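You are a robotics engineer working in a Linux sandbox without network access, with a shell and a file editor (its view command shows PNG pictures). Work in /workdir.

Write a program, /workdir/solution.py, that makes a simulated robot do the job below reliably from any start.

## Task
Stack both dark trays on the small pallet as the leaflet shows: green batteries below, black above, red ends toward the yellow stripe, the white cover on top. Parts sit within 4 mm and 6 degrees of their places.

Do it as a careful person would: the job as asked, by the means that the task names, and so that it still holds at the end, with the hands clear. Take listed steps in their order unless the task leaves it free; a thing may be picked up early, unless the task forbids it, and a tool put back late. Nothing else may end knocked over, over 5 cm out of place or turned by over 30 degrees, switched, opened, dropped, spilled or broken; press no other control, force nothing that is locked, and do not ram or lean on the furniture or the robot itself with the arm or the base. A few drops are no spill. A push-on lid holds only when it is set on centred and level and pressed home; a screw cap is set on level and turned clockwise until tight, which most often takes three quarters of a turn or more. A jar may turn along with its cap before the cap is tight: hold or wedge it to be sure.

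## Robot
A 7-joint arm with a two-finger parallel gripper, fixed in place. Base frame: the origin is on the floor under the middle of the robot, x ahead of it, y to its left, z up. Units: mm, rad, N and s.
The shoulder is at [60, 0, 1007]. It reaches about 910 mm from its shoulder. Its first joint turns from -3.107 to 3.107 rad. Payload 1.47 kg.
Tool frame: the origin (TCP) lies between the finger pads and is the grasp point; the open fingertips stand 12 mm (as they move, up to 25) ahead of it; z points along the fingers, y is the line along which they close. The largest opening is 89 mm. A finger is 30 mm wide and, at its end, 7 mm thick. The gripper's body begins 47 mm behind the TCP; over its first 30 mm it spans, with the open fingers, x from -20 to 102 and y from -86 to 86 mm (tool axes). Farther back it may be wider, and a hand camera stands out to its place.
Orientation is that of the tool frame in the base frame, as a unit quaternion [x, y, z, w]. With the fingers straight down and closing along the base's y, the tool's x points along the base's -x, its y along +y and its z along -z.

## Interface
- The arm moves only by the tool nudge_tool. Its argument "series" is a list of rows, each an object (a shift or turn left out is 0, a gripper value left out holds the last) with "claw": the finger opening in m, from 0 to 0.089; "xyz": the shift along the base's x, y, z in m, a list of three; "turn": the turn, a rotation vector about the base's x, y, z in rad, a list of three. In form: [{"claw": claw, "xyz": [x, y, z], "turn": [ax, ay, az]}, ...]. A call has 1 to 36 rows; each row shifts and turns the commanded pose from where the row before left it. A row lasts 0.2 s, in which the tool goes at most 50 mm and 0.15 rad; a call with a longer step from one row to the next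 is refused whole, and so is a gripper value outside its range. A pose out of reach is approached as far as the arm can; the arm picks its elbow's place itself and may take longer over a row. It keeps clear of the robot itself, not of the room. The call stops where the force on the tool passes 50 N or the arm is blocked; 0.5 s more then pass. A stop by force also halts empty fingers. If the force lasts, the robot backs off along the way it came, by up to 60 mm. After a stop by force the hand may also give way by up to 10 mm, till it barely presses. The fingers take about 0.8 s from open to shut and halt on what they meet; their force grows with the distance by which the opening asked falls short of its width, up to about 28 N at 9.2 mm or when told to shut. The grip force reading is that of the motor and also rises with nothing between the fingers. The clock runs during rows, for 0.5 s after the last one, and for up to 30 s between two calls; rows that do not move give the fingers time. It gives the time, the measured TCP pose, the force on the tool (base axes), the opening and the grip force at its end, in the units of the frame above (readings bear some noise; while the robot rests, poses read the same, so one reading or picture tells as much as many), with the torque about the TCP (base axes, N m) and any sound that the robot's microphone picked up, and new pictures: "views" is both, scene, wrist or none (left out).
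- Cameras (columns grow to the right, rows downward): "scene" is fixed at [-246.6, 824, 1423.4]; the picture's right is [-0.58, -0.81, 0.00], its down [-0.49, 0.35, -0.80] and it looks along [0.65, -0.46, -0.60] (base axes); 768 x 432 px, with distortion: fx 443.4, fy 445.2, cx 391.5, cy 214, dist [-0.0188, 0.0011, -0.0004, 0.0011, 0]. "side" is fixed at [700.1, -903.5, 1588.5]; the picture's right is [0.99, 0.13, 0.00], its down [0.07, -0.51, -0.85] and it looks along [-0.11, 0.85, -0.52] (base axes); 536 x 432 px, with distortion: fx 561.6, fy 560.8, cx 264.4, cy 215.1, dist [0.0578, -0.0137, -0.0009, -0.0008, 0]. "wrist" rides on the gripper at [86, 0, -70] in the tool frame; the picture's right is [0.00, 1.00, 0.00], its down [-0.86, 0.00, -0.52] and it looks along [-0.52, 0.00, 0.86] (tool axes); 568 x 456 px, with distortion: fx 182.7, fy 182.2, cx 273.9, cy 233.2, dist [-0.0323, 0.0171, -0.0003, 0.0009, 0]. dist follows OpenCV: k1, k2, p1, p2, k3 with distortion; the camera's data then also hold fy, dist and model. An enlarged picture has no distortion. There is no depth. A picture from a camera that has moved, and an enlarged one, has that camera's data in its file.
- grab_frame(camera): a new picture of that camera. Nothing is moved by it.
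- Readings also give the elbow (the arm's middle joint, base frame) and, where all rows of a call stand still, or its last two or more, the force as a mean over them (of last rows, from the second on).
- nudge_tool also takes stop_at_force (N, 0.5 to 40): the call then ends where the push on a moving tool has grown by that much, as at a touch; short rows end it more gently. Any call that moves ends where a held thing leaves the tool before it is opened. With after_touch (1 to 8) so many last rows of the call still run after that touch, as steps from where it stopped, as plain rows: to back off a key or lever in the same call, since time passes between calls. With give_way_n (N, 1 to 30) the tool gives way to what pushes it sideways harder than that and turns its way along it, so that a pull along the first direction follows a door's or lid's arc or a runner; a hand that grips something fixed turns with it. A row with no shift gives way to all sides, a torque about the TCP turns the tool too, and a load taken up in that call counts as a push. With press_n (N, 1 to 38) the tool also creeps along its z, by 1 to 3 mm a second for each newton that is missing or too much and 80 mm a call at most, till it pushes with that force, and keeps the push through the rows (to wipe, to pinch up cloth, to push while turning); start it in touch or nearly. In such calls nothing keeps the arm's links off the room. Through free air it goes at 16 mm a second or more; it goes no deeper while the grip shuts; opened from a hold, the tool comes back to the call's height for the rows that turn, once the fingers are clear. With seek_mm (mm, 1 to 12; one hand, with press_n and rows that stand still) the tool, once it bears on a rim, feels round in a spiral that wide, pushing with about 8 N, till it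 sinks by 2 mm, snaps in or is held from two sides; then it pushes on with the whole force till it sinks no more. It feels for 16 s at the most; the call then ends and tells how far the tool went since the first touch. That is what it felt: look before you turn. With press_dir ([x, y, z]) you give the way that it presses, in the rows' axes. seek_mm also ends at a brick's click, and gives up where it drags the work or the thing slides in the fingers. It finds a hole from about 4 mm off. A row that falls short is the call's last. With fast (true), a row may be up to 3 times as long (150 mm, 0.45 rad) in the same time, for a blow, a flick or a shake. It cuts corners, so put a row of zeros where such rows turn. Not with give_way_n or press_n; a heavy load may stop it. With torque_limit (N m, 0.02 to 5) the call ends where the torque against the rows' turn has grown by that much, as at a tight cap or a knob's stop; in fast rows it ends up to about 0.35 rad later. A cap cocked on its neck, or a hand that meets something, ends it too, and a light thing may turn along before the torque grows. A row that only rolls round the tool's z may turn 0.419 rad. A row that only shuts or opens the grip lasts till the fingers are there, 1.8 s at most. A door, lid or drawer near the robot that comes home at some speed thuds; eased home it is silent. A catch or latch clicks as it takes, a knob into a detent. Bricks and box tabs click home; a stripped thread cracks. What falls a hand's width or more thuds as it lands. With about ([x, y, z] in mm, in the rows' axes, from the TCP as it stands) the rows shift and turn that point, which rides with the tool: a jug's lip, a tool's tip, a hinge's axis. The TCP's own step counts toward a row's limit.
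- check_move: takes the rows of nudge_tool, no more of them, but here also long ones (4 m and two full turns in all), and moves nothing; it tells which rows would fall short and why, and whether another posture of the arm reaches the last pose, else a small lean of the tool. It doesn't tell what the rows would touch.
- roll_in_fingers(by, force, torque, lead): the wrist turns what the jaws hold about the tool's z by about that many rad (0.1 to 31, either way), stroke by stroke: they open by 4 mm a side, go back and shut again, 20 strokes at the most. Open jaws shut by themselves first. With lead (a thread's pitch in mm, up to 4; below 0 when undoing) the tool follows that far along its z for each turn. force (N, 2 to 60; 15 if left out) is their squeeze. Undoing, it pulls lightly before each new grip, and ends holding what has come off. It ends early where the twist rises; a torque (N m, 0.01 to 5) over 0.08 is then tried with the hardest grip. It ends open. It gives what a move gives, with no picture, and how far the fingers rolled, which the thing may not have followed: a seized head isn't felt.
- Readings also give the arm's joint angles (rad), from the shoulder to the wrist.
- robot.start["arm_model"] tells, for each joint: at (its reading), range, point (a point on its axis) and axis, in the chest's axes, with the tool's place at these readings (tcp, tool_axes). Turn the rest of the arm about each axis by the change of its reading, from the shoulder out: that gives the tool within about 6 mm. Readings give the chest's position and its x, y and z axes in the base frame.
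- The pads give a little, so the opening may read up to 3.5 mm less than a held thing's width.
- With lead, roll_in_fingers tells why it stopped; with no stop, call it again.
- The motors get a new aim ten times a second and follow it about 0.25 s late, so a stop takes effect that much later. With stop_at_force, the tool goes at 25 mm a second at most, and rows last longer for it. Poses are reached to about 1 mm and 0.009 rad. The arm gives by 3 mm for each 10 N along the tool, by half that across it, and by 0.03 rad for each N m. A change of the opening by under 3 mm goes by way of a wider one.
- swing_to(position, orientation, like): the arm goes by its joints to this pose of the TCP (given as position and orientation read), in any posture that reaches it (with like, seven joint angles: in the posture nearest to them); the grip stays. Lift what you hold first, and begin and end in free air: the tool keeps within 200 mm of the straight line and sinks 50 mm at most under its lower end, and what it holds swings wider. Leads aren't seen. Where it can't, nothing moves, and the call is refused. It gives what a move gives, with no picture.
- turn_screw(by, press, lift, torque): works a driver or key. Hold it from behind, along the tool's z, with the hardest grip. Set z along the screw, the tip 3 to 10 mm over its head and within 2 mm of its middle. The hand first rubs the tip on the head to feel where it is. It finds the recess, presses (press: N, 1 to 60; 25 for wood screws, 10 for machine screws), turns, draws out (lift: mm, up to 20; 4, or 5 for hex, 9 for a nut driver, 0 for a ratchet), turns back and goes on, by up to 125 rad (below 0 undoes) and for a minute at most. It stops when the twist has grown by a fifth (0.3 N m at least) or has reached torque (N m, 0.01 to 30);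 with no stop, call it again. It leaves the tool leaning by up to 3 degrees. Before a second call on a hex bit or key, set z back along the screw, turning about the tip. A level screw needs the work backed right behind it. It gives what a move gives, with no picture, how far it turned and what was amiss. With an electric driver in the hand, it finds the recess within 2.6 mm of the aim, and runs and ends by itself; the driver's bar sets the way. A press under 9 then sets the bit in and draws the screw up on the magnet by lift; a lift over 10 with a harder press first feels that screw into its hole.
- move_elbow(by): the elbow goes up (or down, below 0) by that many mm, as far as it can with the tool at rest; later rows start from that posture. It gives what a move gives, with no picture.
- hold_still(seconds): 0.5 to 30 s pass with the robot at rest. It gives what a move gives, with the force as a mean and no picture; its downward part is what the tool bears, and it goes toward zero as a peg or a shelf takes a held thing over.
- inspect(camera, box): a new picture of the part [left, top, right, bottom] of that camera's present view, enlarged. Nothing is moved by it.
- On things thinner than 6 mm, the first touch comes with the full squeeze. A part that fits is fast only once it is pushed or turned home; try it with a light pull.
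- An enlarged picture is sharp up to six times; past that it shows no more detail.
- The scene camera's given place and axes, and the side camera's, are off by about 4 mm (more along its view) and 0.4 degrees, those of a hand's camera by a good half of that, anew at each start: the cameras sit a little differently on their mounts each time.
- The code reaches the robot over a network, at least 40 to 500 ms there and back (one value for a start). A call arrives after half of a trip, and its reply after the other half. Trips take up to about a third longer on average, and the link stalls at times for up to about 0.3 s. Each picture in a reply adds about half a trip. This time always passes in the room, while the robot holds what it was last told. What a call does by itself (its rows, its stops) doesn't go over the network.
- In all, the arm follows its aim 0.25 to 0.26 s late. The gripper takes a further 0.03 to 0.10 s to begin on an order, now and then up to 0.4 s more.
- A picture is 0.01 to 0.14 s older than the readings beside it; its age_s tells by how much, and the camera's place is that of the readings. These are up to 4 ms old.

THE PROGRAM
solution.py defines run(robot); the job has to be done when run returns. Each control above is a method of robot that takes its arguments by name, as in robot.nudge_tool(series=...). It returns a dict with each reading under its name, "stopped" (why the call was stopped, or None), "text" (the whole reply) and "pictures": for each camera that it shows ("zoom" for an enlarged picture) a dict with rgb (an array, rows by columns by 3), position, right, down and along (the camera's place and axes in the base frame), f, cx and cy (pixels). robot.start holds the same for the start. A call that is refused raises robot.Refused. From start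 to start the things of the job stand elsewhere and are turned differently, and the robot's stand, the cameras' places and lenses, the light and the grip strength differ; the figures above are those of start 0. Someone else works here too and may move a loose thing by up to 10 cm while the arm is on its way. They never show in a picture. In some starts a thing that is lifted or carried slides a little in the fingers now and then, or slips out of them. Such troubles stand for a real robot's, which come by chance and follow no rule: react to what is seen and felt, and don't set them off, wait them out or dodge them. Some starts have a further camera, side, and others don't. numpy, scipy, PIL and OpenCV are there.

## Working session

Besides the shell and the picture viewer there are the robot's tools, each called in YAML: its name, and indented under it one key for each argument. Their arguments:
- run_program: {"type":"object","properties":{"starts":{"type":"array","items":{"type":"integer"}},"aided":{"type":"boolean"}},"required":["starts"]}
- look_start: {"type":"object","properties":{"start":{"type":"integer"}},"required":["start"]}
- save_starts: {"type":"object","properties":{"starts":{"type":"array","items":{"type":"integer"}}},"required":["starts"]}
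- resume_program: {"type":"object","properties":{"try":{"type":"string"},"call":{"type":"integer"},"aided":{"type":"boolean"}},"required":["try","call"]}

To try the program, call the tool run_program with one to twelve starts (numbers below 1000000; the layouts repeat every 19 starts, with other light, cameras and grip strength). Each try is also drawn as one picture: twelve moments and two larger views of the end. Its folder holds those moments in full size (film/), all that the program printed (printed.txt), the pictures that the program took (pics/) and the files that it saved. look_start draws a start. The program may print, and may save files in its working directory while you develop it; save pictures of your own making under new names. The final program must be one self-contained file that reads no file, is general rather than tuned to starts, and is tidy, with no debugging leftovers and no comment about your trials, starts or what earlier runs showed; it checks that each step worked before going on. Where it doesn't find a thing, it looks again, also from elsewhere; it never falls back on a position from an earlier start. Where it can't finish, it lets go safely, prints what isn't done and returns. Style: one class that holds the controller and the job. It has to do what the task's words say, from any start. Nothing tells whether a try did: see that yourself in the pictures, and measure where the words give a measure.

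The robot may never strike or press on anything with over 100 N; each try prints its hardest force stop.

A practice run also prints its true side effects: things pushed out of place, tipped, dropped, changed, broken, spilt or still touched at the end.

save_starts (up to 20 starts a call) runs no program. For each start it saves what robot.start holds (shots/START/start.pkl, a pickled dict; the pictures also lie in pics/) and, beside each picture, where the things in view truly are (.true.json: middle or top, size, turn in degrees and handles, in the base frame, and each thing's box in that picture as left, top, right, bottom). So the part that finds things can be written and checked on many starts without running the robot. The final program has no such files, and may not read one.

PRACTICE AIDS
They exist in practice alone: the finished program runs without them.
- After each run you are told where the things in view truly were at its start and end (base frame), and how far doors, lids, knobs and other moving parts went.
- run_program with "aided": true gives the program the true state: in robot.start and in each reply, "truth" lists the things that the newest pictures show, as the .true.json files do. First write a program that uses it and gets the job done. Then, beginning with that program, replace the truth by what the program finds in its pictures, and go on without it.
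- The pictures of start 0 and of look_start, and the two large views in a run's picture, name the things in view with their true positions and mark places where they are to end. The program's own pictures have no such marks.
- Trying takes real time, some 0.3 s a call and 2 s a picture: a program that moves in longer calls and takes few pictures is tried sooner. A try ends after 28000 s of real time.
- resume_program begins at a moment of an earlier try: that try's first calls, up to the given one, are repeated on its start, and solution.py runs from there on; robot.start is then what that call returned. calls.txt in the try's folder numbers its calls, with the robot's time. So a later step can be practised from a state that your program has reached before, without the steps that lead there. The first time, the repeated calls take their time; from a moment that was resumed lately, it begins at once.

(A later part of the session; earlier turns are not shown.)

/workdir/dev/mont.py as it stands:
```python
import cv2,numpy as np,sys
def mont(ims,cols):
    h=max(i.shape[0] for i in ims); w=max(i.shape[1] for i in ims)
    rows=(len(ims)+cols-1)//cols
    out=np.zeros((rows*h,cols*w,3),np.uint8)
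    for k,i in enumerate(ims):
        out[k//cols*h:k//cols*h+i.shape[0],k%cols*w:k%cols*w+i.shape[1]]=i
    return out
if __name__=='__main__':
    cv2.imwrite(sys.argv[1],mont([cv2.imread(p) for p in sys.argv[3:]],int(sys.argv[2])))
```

View /workdir/v/a.png

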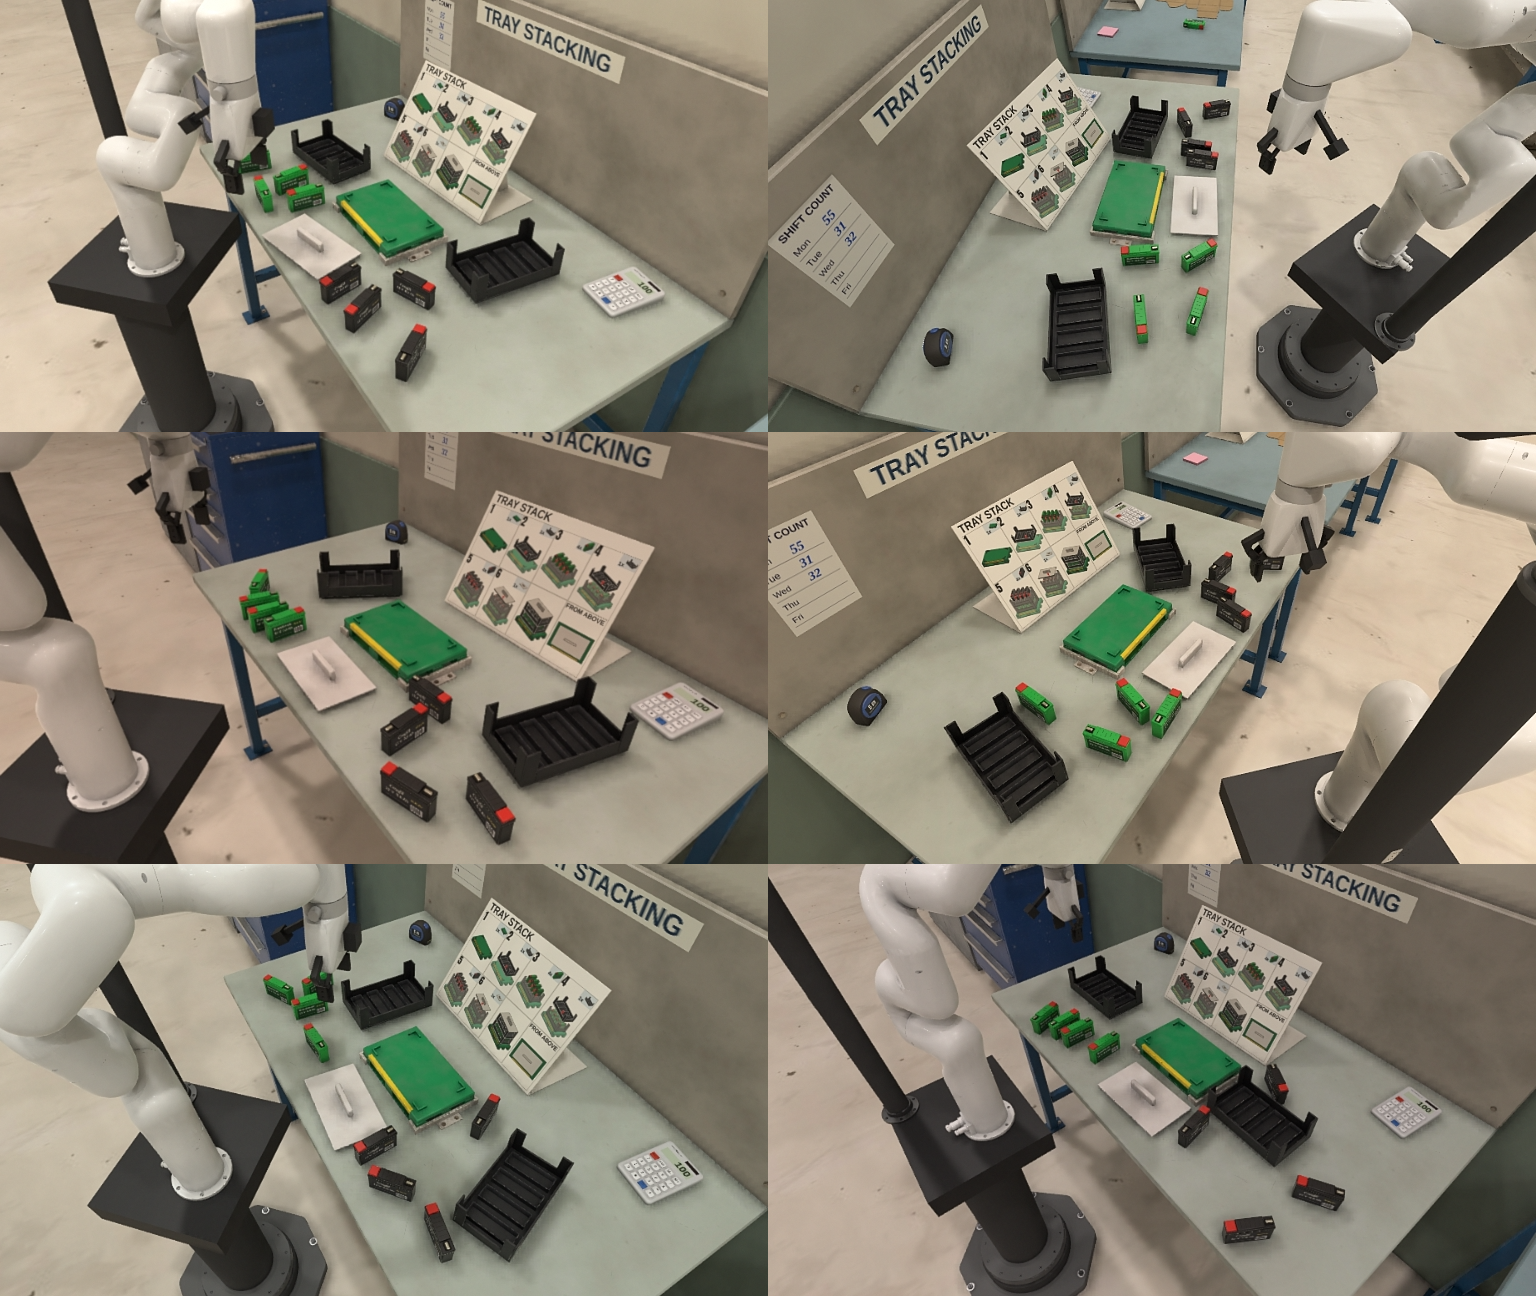

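View /workdir/v/b.png

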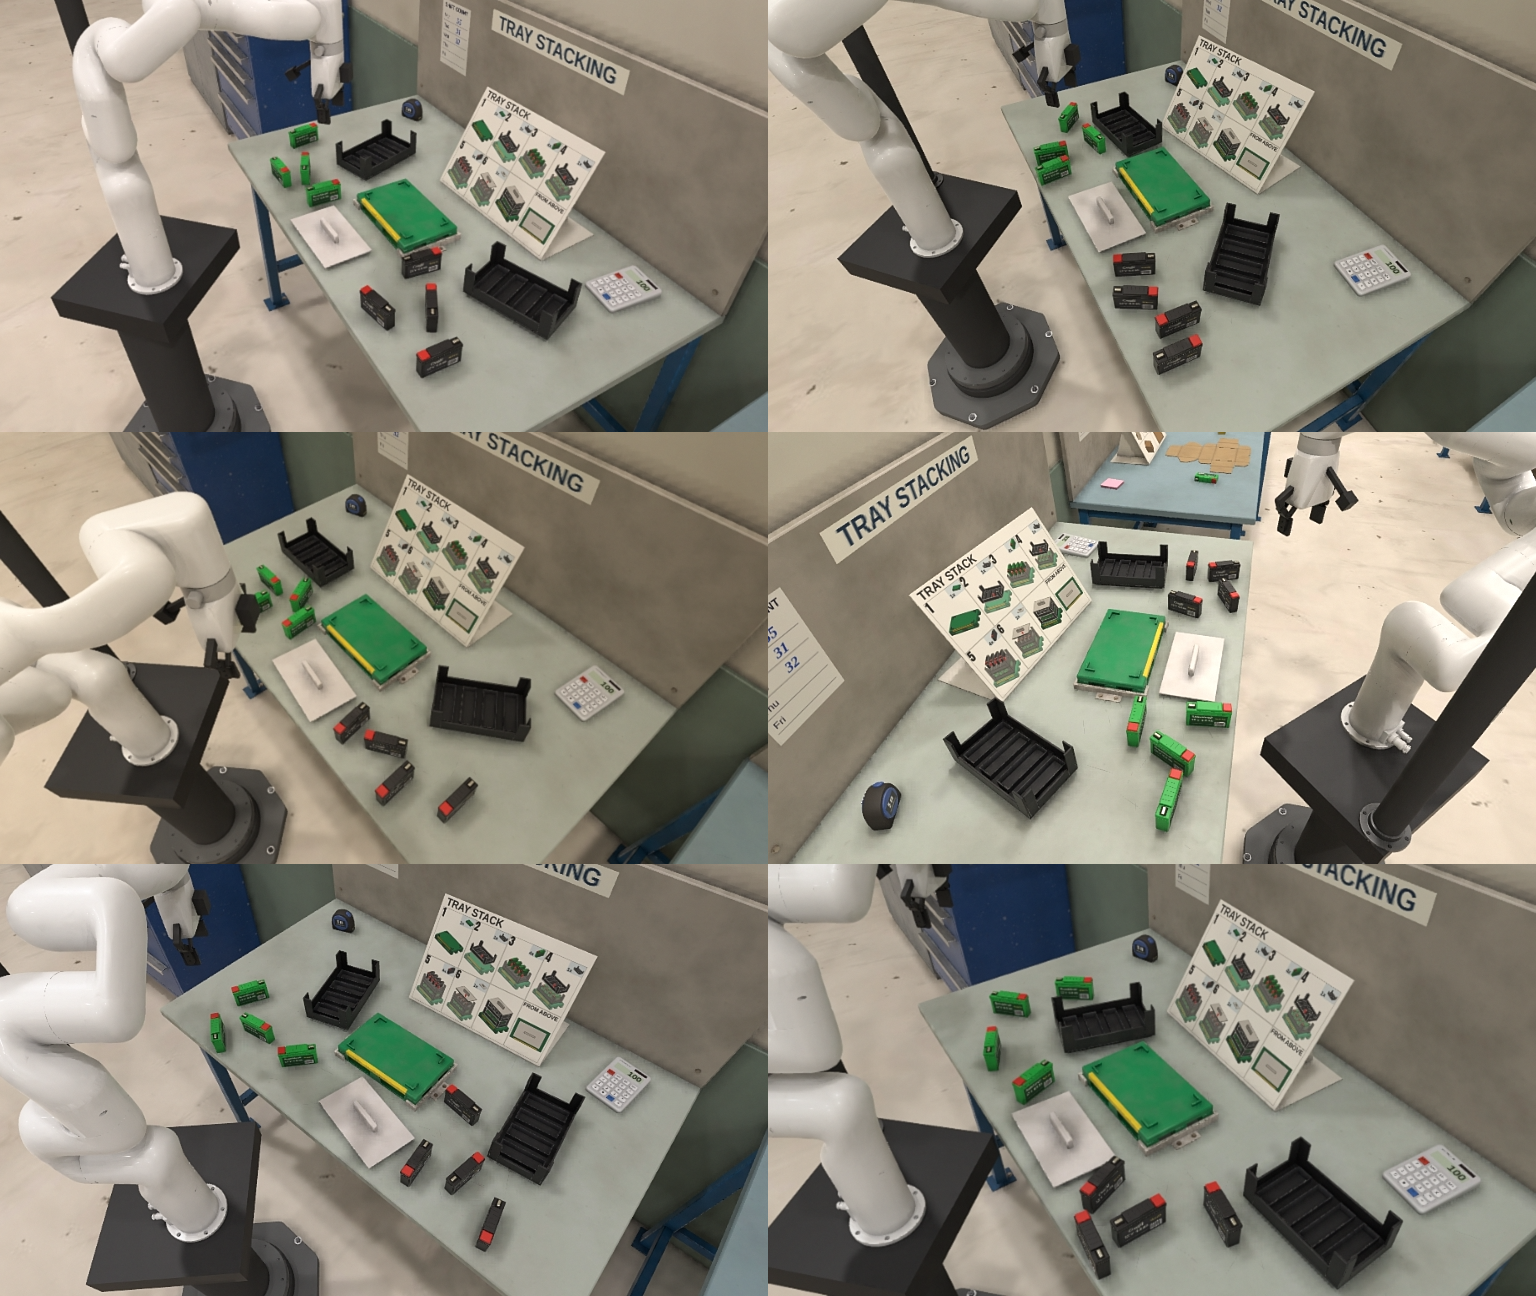

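View /workdir/v/c.png

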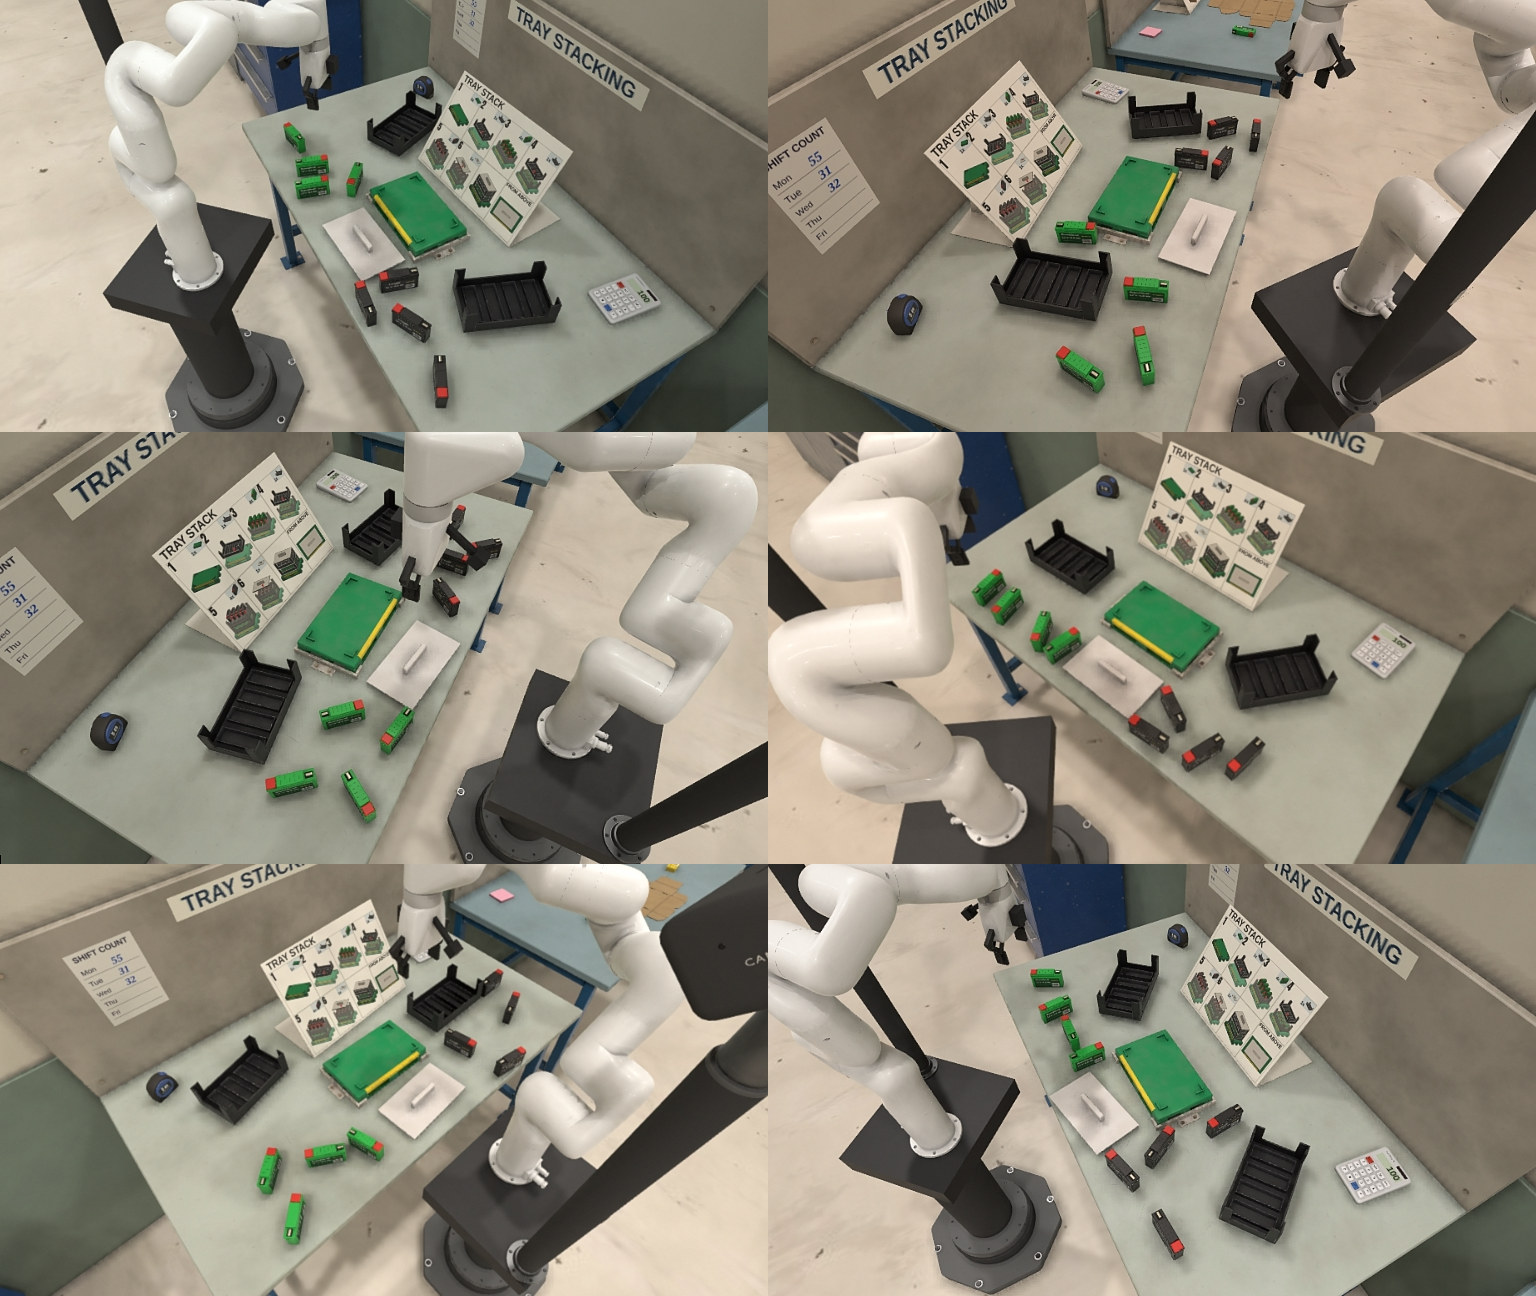

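```bash
cd /workdir; python3 - <<'E'
import json,pickle,numpy as np
for s in (17,18):
    st=pickle.load(open(f'shots/{s}/start.pkl','rb'))
    th={}
    for c in st['pictures']:
        for t in json.load(open(f'shots/{s}/pics/000_{c}.true.json'))['things']:
            th[(t['name'],tuple(t['centre']))]=t
    print('   ','; '.join(f"{t['name']} {int(t['centre'][0])},{int(t['centre'][1])},{int(t['centre'][2])} y{int(t['yaw'])}" for t in th.values()))
for s in range(19):
    st=pickle.load(open(f'shots/{s}/start.pkl','rb'))
    w=st['pictures']['wrist']
    print(s,w['f'],w['fy'],w['cx'],w['cy'],w['dist'],np.round(w['position']-st['position'],1),w['along'],st['joint angles'], st['pictures']['side']['position'])
E
cat > solution.py <<'E'
import numpy as np
def run(robot):
    robot.inspect(camera='side', box=[300,95,470,250])
    robot.inspect(camera='side', box=[310,100,400,175])
    robot.inspect(camera='side', box=[375,115,465,190])
    robot.inspect(camera='side', box=[300,150,390,225])
    robot.inspect(camera='side', box=[360,170,450,245])
    robot.inspect(camera='side', box=[225,185,350,275])
    robot.inspect(camera='side', box=[345,260,455,365])
    robot.inspect(camera='scene', box=[195,240,350,380])
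    robot.inspect(camera='scene', box=[290,155,410,250])
    robot.inspect(camera='scene', box=[380,170,465,240])
    robot.inspect(camera='scene', box=[320,340,400,410])
E
```

```text
    dark pocket tray 709,373,780 y106; slim green battery 376,340,769 y-121; slim green battery 333,250,769 y15; slim green battery 299,484,769 y135; slim green battery 434,463,769 y132; dark pocket tray 553,-273,780 y-87; slim black battery 397,-171,769 y11; slim black battery 252,-222,769 y82; slim black battery 505,-450,769 y93; slim black battery 385,-404,769 y112; stack cover 341,40,759 y-85; small pallet 525,50,763 y-90; leaflet 780,-29,873 y-84
    dark pocket tray 353,623,780 y93; slim green battery 255,394,769 y-48; slim green battery 336,328,769 y-133; slim green battery 173,471,769 y51; slim green battery 89,586,769 y17; dark pocket tray 862,102,780 y82; slim black battery 608,123,769 y-107; slim black battery 740,240,769 y51; slim black battery 544,39,769 y-30; slim black battery 686,-70,769 y137; stack cover 410,181,759 y147
0 182.7 182.2 273.9 233.2 [-0.0323  0.0171 -0.0003  0.0009  0.    ] [-84.9   0.   70.6] [ 5.178e-01 -8.000e-04 -8.555e-01] [1.23, -0.77, -0.709, 2.173, -0.469, 1.6, -2.478] [ 700.1 -903.5 1588.5]
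1 182.7 182.2 273.9 233.2 [-0.0323  0.0171 -0.0003  0.0009  0.    ] [-86.5   0.9  70.4] [ 5.179e-01 -2.000e-04 -8.554e-01] [-1.709, -0.932, 0.84, 2.07, 0.654, 1.756, 2.161] [1219.2 -168.9 1438.3]
2 182.7 182.2 273.9 233.2 [-0.0323  0.0171 -0.0003  0.0009  0.    ] [-85.    0.2  70.6] [ 5.17e-01  1.00e-04 -8.56e-01] [0.986, -0.473, 0.003, 2.155, 0.002, 1.459, -2.152] [ 574.  -338.7 1600.1]
3 182.7 182.2 273.9 233.2 [-0.0323  0.0171 -0.0003  0.0009  0.    ] [-85.    0.5  70.5] [ 0.5165 -0.0011 -0.8563] [1.581, -0.22, 0.009, 2.114, 0.002, 1.248, -1.552] [-339.4  833.6 1415.1]
4 182.7 182.2 273.9 233.2 [-0.0323  0.0171 -0.0003  0.0009  0.    ] [-85.2   0.6  70.9] [ 5.168e-01 -7.000e-04 -8.560e-01] [1.306, -0.822, -0.78, 2.225, -0.541, 1.571, -2.428] [ 912.  -410.8 1560.6]
5 182.7 182.2 273.9 233.2 [-0.0323  0.0171 -0.0003  0.0009  0.    ] [-86.    0.6  70.4] [ 5.178e-01  2.000e-04 -8.555e-01] [0.904, -0.349, 0.016, 2.091, 0.005, 1.4, -2.224] [-353.8  340.1 1653.5]
6 182.7 182.2 273.9 233.2 [-0.0323  0.0171 -0.0003  0.0009  0.    ] [-86.2   0.2  70.8] [ 5.177e-01 -1.000e-04 -8.556e-01] [0.386, 0.017, 0.15, 1.915, -0.003, 1.21, -2.604] [ -358.2 -1236.2  2067.4]
7 182.7 182.2 273.9 233.2 [-0.0323  0.0171 -0.0003  0.0009  0.    ] [-86.2  -0.8  70.4] [ 0.5173 -0.0013 -0.8559] [0.813, 0.038, 0.003, 1.752, 0.0, 1.351, -2.327] [-328.2  675.9 1509.6]
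8 182.7 182.2 273.9 233.2 [-0.0323  0.0171 -0.0003  0.0009  0.    ] [-86.4  -0.2  70.6] [ 0.5152  0.0011 -0.8571] [0.923, -0.262, 0.007, 2.175, 0.002, 1.229, -2.211] [ 1047.4 -1062.9  2026.4]
9 182.7 182.2 273.9 233.2 [-0.0323  0.0171 -0.0003  0.0009  0.    ] [-85.9  -0.8  70.7] [ 0.5178 -0.0018 -0.8556] [1.365, -0.97, -0.716, 2.133, -0.59, 1.798, -2.382] [-156.3  289.8 1760.1]
10 182.7 182.2 273.9 233.2 [-0.0323  0.0171 -0.0003  0.0009  0.    ] [-85.5  -0.4  70.5] [ 5.17e-01  4.00e-04 -8.56e-01] [1.288, -0.99, -0.757, 2.164, -0.625, 1.77, -2.471] [-900.   552.5 1967.4]
11 182.7 182.2 273.9 233.2 [-0.0323  0.0171 -0.0003  0.0009  0.    ] [-85.6   1.   70.7] [ 0.5166 -0.001  -0.8562] [1.508, -0.04, 0.007, 1.806, 0.0, 1.377, -1.628] [ 994.5 -953.5 2036.2]
12 182.7 182.2 273.9 233.2 [-0.0323  0.0171 -0.0003  0.0009  0.    ] [-84.7   0.1  70.5] [ 5.171e-01  4.000e-04 -8.560e-01] [1.733, 0.173, 0.01, 1.574, -0.002, 1.395, -1.396] [  854.1 -1059.5  2030.3]
13 182.7 182.2 273.9 233.2 [-0.0323  0.0171 -0.0003  0.0009  0.    ] [-84.8   0.2  70.5] [ 0.5166  0.0009 -0.8562] [1.133, 0.037, 0.059, 1.878, -0.002, 1.227, -1.95] [ 1018.4 -1462.5  2263.2]
14 182.7 182.2 273.9 233.2 [-0.0323  0.0171 -0.0003  0.0009  0.    ] [-86.3  -0.2  70.6] [ 0.5176 -0.0014 -0.8556] [1.424, -1.019, -0.817, 2.124, -0.691, 1.792, -2.407] [ 733.3 -494.4 1507.8]
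15 182.7 182.2 273.9 233.2 [-0.0323  0.0171 -0.0003  0.0009  0.    ] [-85.    0.7  70.4] [ 0.5152 -0.     -0.8571] [1.353, -0.806, -0.878, 2.072, -0.59, 1.642, -2.532] [ -35.4 1161.5 2044.9]
16 182.7 182.2 273.9 233.2 [-0.0323  0.0171 -0.0003  0.0009  0.    ] [-85.4   0.8  70.4] [ 0.5169 -0.0016 -0.856 ] [1.595, -0.096, 0.024, 1.859, 0.002, 1.379, -1.524] [ 850.8 -723.5 1576.5]
17 182.7 182.2 273.9 233.2 [-0.0323  0.0171 -0.0003  0.0009  0.    ] [-85.4  -0.5  70.6] [ 5.179e-01 -8.000e-04 -8.555e-01] [1.361, -0.717, -0.993, 1.911, -0.586, 1.656, -2.695] [ 118.9 -765.5 1494.8]
18 182.7 182.2 273.9 233.2 [-0.0323  0.0171 -0.0003  0.0009  0.    ] [-86.    0.8  70.5] [ 5.166e-01 -5.000e-04 -8.562e-01] [1.408, -0.182, 0.009, 2.087, 0.002, 1.236, -1.726] [ 533.4 -936.5 2304.2]
```

run_program:
  starts: [0]
  aided: true

```text
start 0: the program ran to its end; ended at 5 s after 11 calls; force stops 0; side effects: none; picture: runs/002_start0/film.png
truly, at the start (base frame, mm): dark pocket tray middle [341.0, 678.0, 780.0], turned 97.0 degrees; slim green battery middle [301.0, 374.0, 769.0], turned 130.0 degrees; slim green battery middle [129.0, 621.0, 769.0], turned 27.0 degrees; slim green battery middle [233.0, 489.0, 769.0], turned 135.0 degrees; slim green battery middle [359.0, 441.0, 769.0], turned 136.0 degrees; dark pocket tray middle [856.0, 78.0, 780.0], turned -111.0 degrees; slim black battery middle [618.0, 110.0, 769.0], turned -102.0 degrees; slim black battery middle [716.0, 223.0, 769.0], turned -159.0 degrees; slim black battery middle [722.0, -25.0, 769.0], turned -37.0 degrees; slim black battery middle [578.0, 36.0, 769.0], turned 136.0 degrees; stack cover middle [468.0, 211.0, 759.0], turned -50.0 degrees
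truly, at the end (base frame, mm): dark pocket tray middle [341.0, 678.0, 780.0], turned 97.0 degrees; slim green battery middle [301.0, 374.0, 769.0], turned 130.0 degrees; slim green battery middle [129.0, 621.0, 769.0], turned 27.0 degrees; slim green battery middle [233.0, 489.0, 769.0], turned 135.0 degrees; slim green battery middle [359.0, 441.0, 769.0], turned 136.0 degrees; dark pocket tray middle [856.0, 78.0, 780.0], turned -111.0 degrees; slim black battery middle [618.0, 110.0, 769.0], turned -102.0 degrees; slim black battery middle [716.0, 223.0, 769.0], turned -159.0 degrees; slim black battery middle [722.0, -25.0, 769.0], turned -37.0 degrees; slim black battery middle [578.0, 36.0, 769.0], turned 136.0 degrees; stack cover middle [468.0, 211.0, 759.0], turned -50.0 degrees
```

```bash
cd /workdir; ls -R runs | head -60; cat runs/002_start0/calls.txt; python3 -c "
import cv2,glob
for p in sorted(glob.glob('runs/002_start0/pics/*.png')): print(p,cv2.imread(p).shape)"; cat runs/002_start0/pics/001*.json
```

```text
runs:
002_start0

runs/002_start0:
calls.txt
film
film.png
pics
printed.txt
solution.py

runs/002_start0/film:
00_0s.png
01_0s.png
02_0s.png
03_0s.png
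04_0s.png
05_0s.png
06_5s.png
07_5s.png
08_5s.png
09_5s.png
10_5s.png
11_5s.png

runs/002_start0/pics:
000_scene.json
000_scene.png
000_side.json
000_side.png
000_wrist.json
000_wrist.png
001_zoom.json
001_zoom.png
002_zoom.json
002_zoom.png
003_zoom.json
003_zoom.png
004_zoom.json
004_zoom.png
005_zoom.json
005_zoom.png
006_zoom.json
006_zoom.png
007_zoom.json
007_zoom.png
008_zoom.json
008_zoom.png
009_zoom.json
009_zoom.png
010_zoom.json
010_zoom.png
011_zoom.json
011_zoom.png
1 0.2 s inspect
2 0.7 s inspect
3 1.1 s inspect
4 1.6 s inspect
5 2.0 s inspect
6 2.5 s inspect
7 2.9 s inspect
8 3.4 s inspect
9 3.8 s inspect
10 4.2 s inspect
11 4.7 s inspect
runs/002_start0/pics/000_scene.png (432, 768, 3)
runs/002_start0/pics/000_side.png (432, 536, 3)
runs/002_start0/pics/000_wrist.png (456, 568, 3)
runs/002_start0/pics/001_zoom.png (434, 536, 3)
runs/002_start0/pics/002_zoom.png (434, 536, 3)
runs/002_start0/pics/003_zoom.png (434, 536, 3)
runs/002_start0/pics/004_zoom.png (434, 536, 3)
runs/002_start0/pics/005_zoom.png (434, 536, 3)
runs/002_start0/pics/006_zoom.png (434, 536, 3)
runs/002_start0/pics/007_zoom.png (434, 536, 3)
runs/002_start0/pics/008_zoom.png (435, 768, 3)
runs/002_start0/pics/009_zoom.png (435, 768, 3)
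runs/002_start0/pics/010_zoom.png (435, 768, 3)
runs/002_start0/pics/011_zoom.png (435, 768, 3)
{"position": [700.1, -903.5, 1588.5], "right": [0.9912, 0.1322, 0.0], "down": [0.0686, -0.5149, -0.8545], "along": [-0.1129, 0.847, -0.5194], "f": 1573.9, "cx": -68.1, "cy": 335.9, "age_s": 0.043}
```

View /workdir/runs/002_start0/film.png

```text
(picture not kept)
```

```bash
cd /workdir; python3 dev/mont.py v/a.png 3 runs/002_start0/pics/00{1,2,3,4,5,6}_zoom.png; python3 dev/mont.py v/b.png 2 runs/002_start0/pics/0{07,08,09,10,11}_zoom.png
```

```text
(no output)
```

View /workdir/v/a.png

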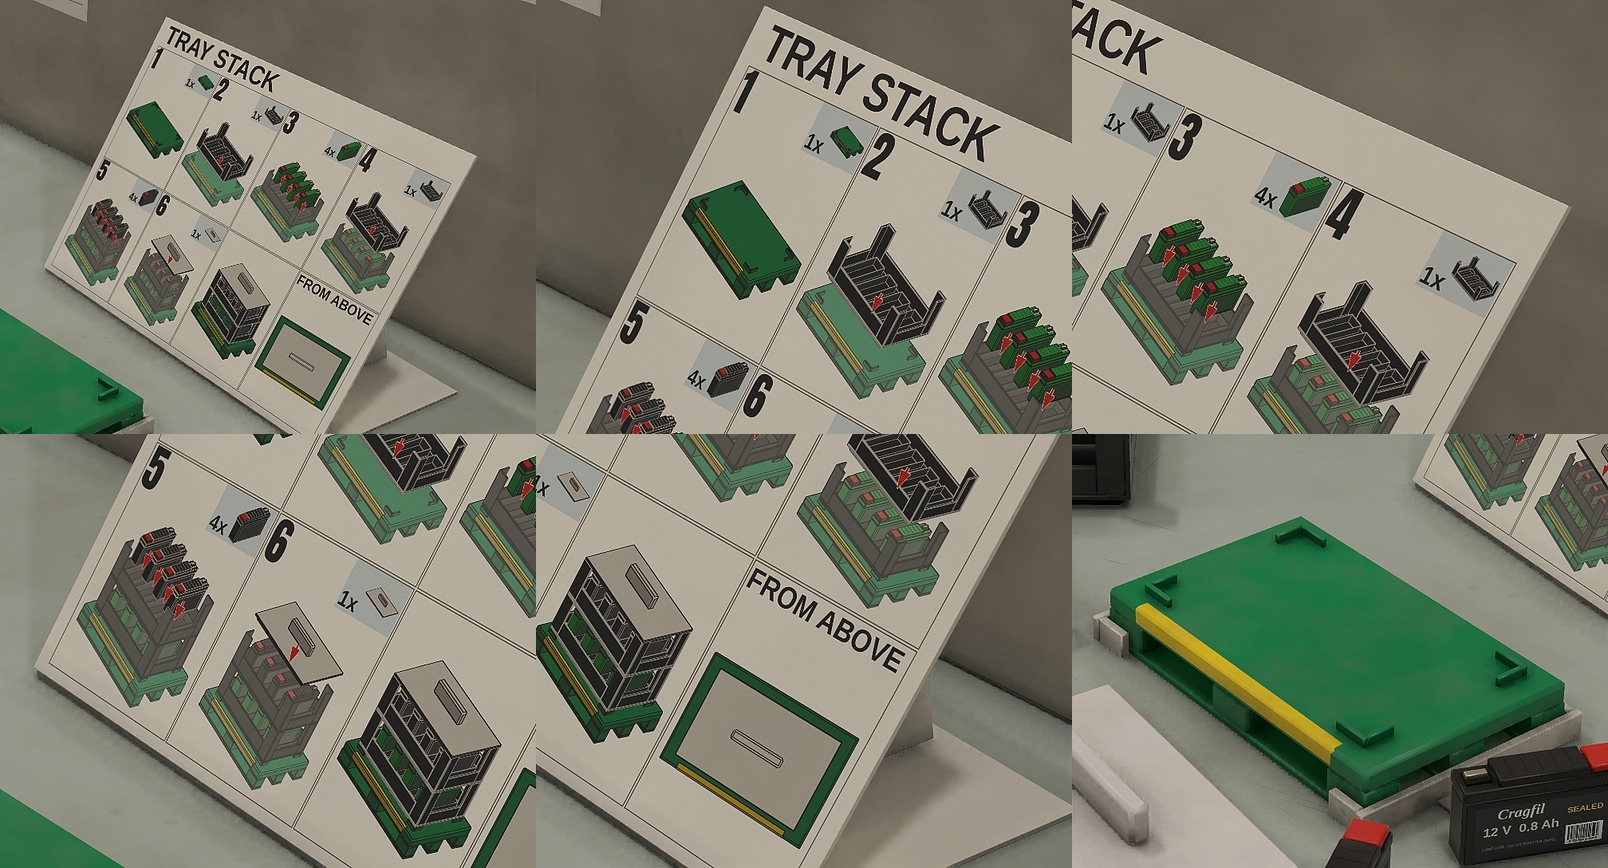

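View /workdir/v/b.png

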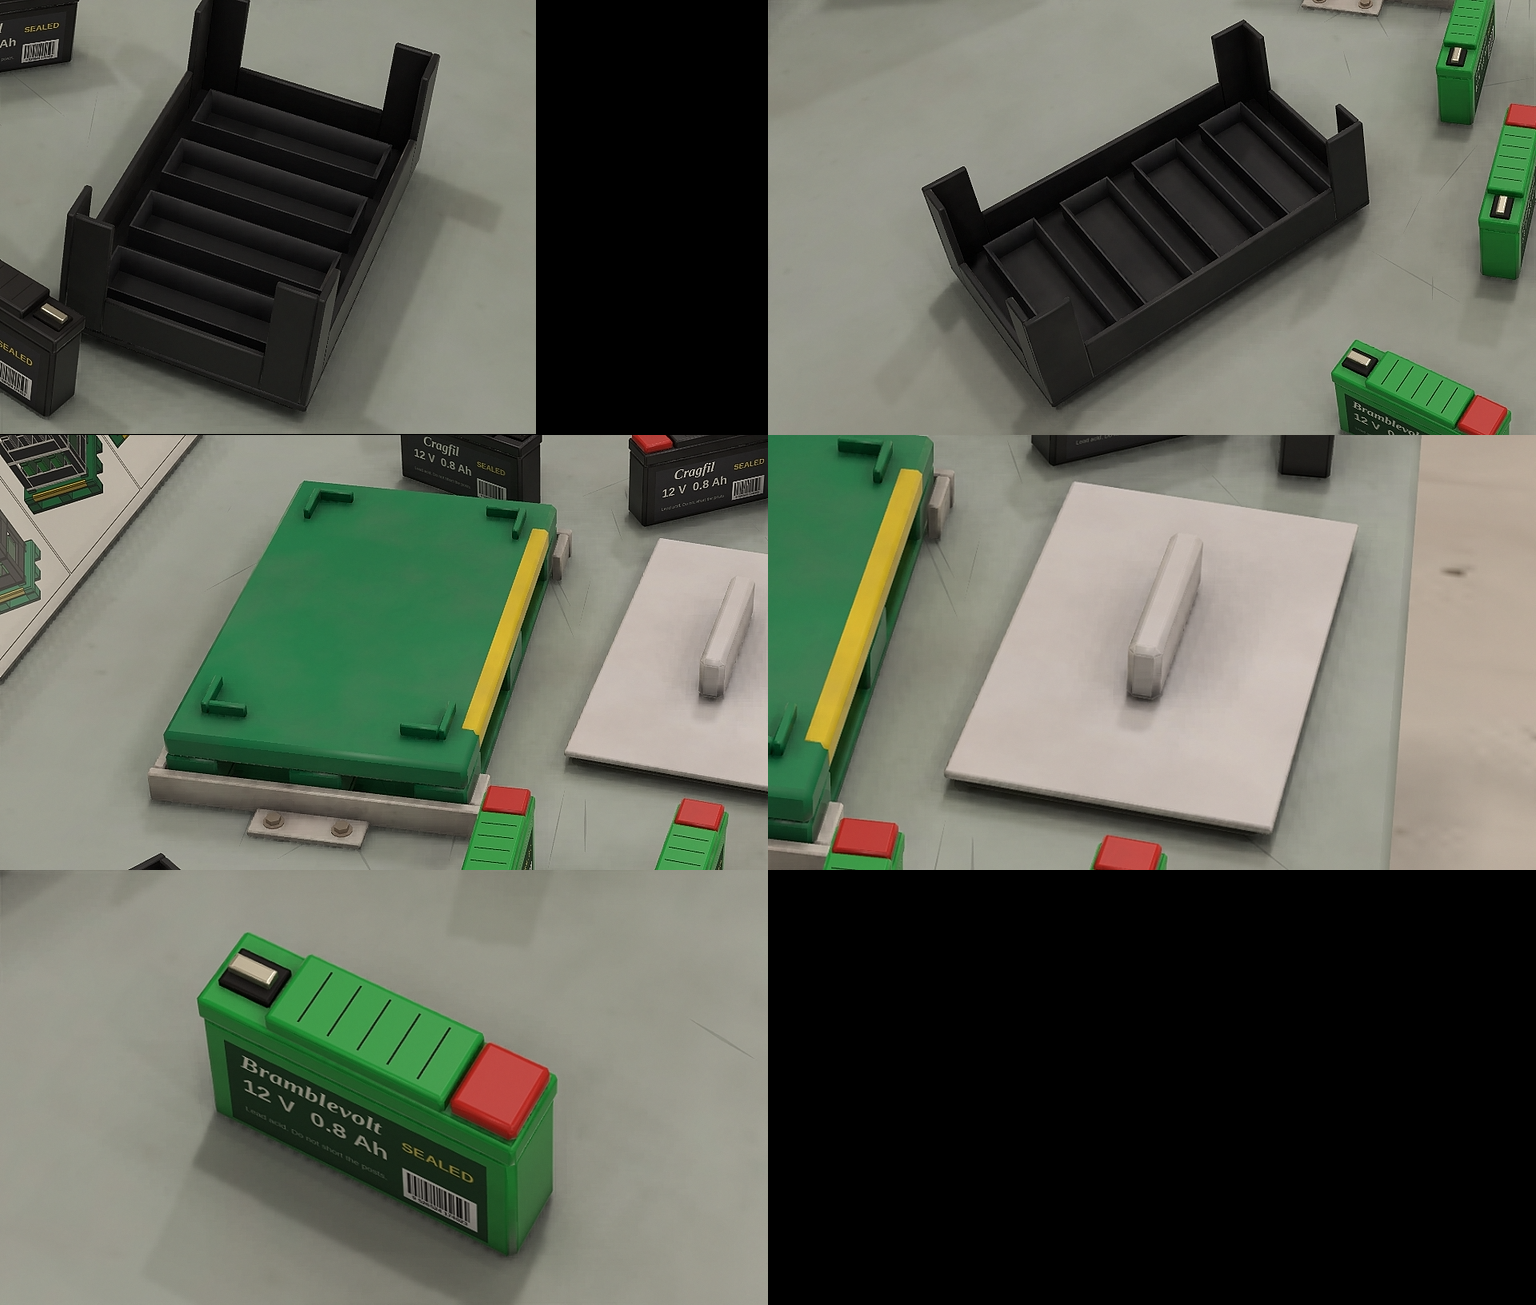

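```bash
cd /workdir; cat > dev/kin.py <<'E'
import numpy as np,pickle
from scipy.spatial.transform import Rotation as Rot
def rv(v): return Rot.from_rotvec(v).as_matrix()
class Arm:
    def __init__(s,st):
        m=st['arm_model']; s.at=np.array(m['at']); s.rng=np.array(m['range']); C=np.array(st['chest position'])
        s.p=np.array(m['point'])+C; s.a=np.array(m['axis']); s.a/=np.linalg.norm(s.a,axis=1)[:,None]
        s.tcp=np.array(m['tcp'])+C; s.R=np.array(m['tool_axes']).T
    def fk(s,q):
        R=np.eye(3); t=np.zeros(3); P=[];A=[]
        for i in range(7):
            P.append(R@s.p[i]+t); A.append(R@s.a[i])
            Ri=rv(s.a[i]*(q[i]-s.at[i])); t=t+R@(s.p[i]-Ri@s.p[i]); R=R@Ri
        return R@s.tcp+t,R@s.R,np.array(P),np.array(A)
if __name__=='__main__':
    np.set_printoptions(precision=3,suppress=True)
    for k in (0,2,7):
        st=pickle.load(open(f'shots/{k}/start.pkl','rb'))
        a=Arm(st); p,R,P,A=a.fk(np.zeros(7)); print(p,R,P,A,a.rng,sep='\n')
E
python3 dev/kin.py
```

```text
[ -40.77    -0.126 1889.17 ]
[[-1. -0.  0.]
 [ 0. -1. -0.]
 [ 0. -0.  1.]]
[[  60.1      0.    1006.9  ]
 [  60.1      0.    1006.9  ]
 [  60.114   -0.    1299.919]
 [ 112.683   -0.008 1299.918]
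 [  35.25    -0.046 1642.364]
 [  35.25    -0.046 1642.364]
 [ -40.756   -0.095 1739.37 ]]
[[ 0.  0.  1.]
 [ 0.  1.  0.]
 [ 0. -0.  1.]
 [ 0.  1.  0.]
 [ 0. -0.  1.]
 [ 0.  1.  0.]
 [ 0. -0.  1.]]
[[-3.054  3.054]
 [-2.025  2.059]
 [-3.054  3.054]
 [-0.052  3.159]
 [-3.054  3.054]
 [-1.658  3.107]
 [-3.054  3.054]]
[ -41.075   -0.102 1889.346]
[[-1.  0. -0.]
 [-0. -1. -0.]
 [-0. -0.  1.]]
[[  60.      -0.1   1007.   ]
 [  60.      -0.1   1007.   ]
 [  59.933   -0.095 1299.99 ]
 [ 112.47    -0.082 1300.029]
 [  34.925   -0.088 1642.56 ]
 [  34.925   -0.088 1642.56 ]
 [ -41.06    -0.079 1739.546]]
[[ 0.  0.  1.]
 [-0.  1.  0.]
 [-0.  0.  1.]
 [ 0.  1. -0.]
 [-0.  0.  1.]
 [ 0.  1.  0.]
 [-0. -0.  1.]]
[[-3.054  3.054]
 [-2.025  2.059]
 [-3.054  3.054]
 [-0.052  3.159]
 [-3.054  3.054]
 [-1.658  3.107]
 [-3.054  3.054]]
[ -41.033   -0.017 1889.46 ]
[[-1.  0. -0.]
 [-0. -1. -0.]
 [-0. -0.  1.]]
[[  60.       0.    1007.1  ]
 [  60.       0.    1007.1  ]
 [  60.004   -0.032 1300.124]
 [ 112.468    0.002 1300.075]
 [  34.968    0.03  1642.66 ]
 [  34.968    0.03  1642.66 ]
 [ -41.008   -0.014 1739.66 ]]
[[ 0.  0.  1.]
 [-0.  1.  0.]
 [ 0. -0.  1.]
 [ 0.  1. -0.]
 [ 0.  0.  1.]
 [-0.  1. -0.]
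 [-0. -0.  1.]]
[[-3.054  3.054]
 [-2.025  2.059]
 [-3.054  3.054]
 [-0.052  3.159]
 [-3.054  3.054]
 [-1.658  3.107]
 [-3.054  3.054]]
```

```bash
cd /workdir; cat > dev/base.py <<'E'
import numpy as np,cv2,pickle,time
from scipy.spatial.transform import Rotation as Rot
def rv(v): return Rot.from_rotvec(v).as_matrix()
def down(yaw):
    c,s=np.cos(yaw),np.sin(yaw); return np.array([[c,s,0],[s,-c,0],[0,0,-1.]])
def proj(cam,P):
    d=np.atleast_2d(P)-cam['position']; z=d@cam['along']; x=d@cam['right']/z; y=d@cam['down']/z
    if 'dist' in cam:
        k1,k2,p1,p2,k3=cam['dist']; r=x*x+y*y; g=1+r*(k1+r*(k2+r*k3))
        x,y=x*g+2*p1*x*y+p2*(r+2*x*x),y*g+p1*(r+2*y*y)+2*p2*x*y
    return np.c_[cam['f']*x+cam['cx'],cam.get('fy',cam['f'])*y+cam['cy']]
class B:
    def __init__(s,robot):
        s.r=robot; s.set(robot.start); s.log=[]
        s.w0=robot.start['pictures']['wrist']
        R=s.R; w=s.w0
        s.cp=R.T@(w['position']-s.p); s.cR=R.T@np.c_[w['right'],w['down'],w['along']]
    def set(s,o):
        s.o=o; s.p=np.array(o['position'],float); s.R=Rot.from_quat(o['orientation']).as_matrix(); return o
    def move(s,p=None,R=None,claw=None,step=40,turn=0.13,hold=0,**k):
        p=s.p if p is None else np.array(p,float); R=s.R if R is None else R
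        d=p-s.p; w=Rot.from_matrix(R@s.R.T).as_rotvec()
        n=int(max(1,np.ceil(np.linalg.norm(d)/step),np.ceil(np.linalg.norm(w)/turn)))
        row={'xyz':list(d/n/1000),'turn':list(w/n)}
        if claw is not None: row['claw']=claw/1000
        rows=[row]*n+[{'xyz':[0,0,0]}]*hold
        while rows:
            o=s.set(s.r.nudge_tool(series=rows[:36],**k)); rows=rows[36:]
            if o['stopped']: print('stopped',o['stopped']); break
        return o
    def swing(s,p,R,like=None):
        k={} if like is None else {'like':list(like)}
        return s.set(s.r.swing_to(position=list(map(float,p)),orientation=list(Rot.from_matrix(R).as_quat()),**k))
    def wcam(s):
        c=dict(s.w0); A=s.R@s.cR; c.update(position=s.p+s.R@s.cp,right=A[:,0],down=A[:,1],along=A[:,2]); return c
    def zoom(s,pts,name='wrist',pad=4):
        c=s.wcam() if name=='wrist' else s.r.start['pictures'][name]
        uv=proj(c,pts); h,w=c['rgb'].shape[:2]
        lo=np.maximum(uv.min(0)-pad,0); hi=np.minimum(uv.max(0)+pad,[w,h])
        o=s.r.inspect(camera=name,box=[int(lo[0]),int(lo[1]),int(hi[0]),int(hi[1])]); return o['pictures']['zoom']
def box(c,size,yaw):
    g=np.array([[i,j,k] for i in(-.5,.5) for j in(-.5,.5) for k in(-.5,.5)])*size
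    return g@rv([0,0,yaw]).T+c
E
cat dev/base.py > solution.py; cat >> solution.py <<'E'
def run(robot):
    b=B(robot); rad=np.radians
    def show(tag): print(tag,b.o['position'],b.o['orientation'],b.o['joint angles'],b.o['wrist_force'],b.o['clock'],flush=True)
    def view(c,size,yaw,camyaw,off,z,quads=False):
        R=down(rad(camyaw)); cam=np.array([c[0],c[1],z])+R[:,0]*off
        p=cam-R@b.cp
        try:
            if abs(Rot.from_matrix(R@b.R.T).magnitude())>0.1: b.swing(p,R)
            else: b.move(p,R)
        except robot.Refused as e: print('refused',e); return
        show('want %s'%p)
        b.zoom(box(np.array(c),np.array(size),rad(yaw)))
        if quads:
            for i in(-1,1):
                for j in (-1,1):
                    b.zoom(box(np.array(c)+rv([0,0,rad(yaw)])@np.array([i*size[0]*.3,j*size[1]*.25,0]),np.array(size)*[.4,.5,1],rad(yaw)))
    T=[553,-273,780],[220,130,81],-87
    P=[525,50,763],[260,160,47],-90
    view(*T,0,0,1080,True); print(b.o['text'])
    robot.grab_frame(camera='wrist')
    view(*T,0,110,1020,True)
    view(*T,-90,150,1020,True)
    view(*T,90,150,1020,False)
    view(*P,0,0,1080,True)
    view(*P,90,150,1020,True)
    view(*P,-90,150,1020,False)
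    C=[341,40,759],[220,130,38],-85
    view(*C,0,0,1020)
    view(*C,0,150,1020)
    view(*C,-90,150,1020)
    K=[505,-450,769],[96,25,58],93
    view(*K,0,0,980)
    view(*K,0,100,960)
    view(*K,-90,100,960)
    for w in (89,60,35,20,0):
        b.move(claw=w,views='wrist'); print(b.o['width'],b.o['grasp_force'])
E
```

```text
(no output)
```

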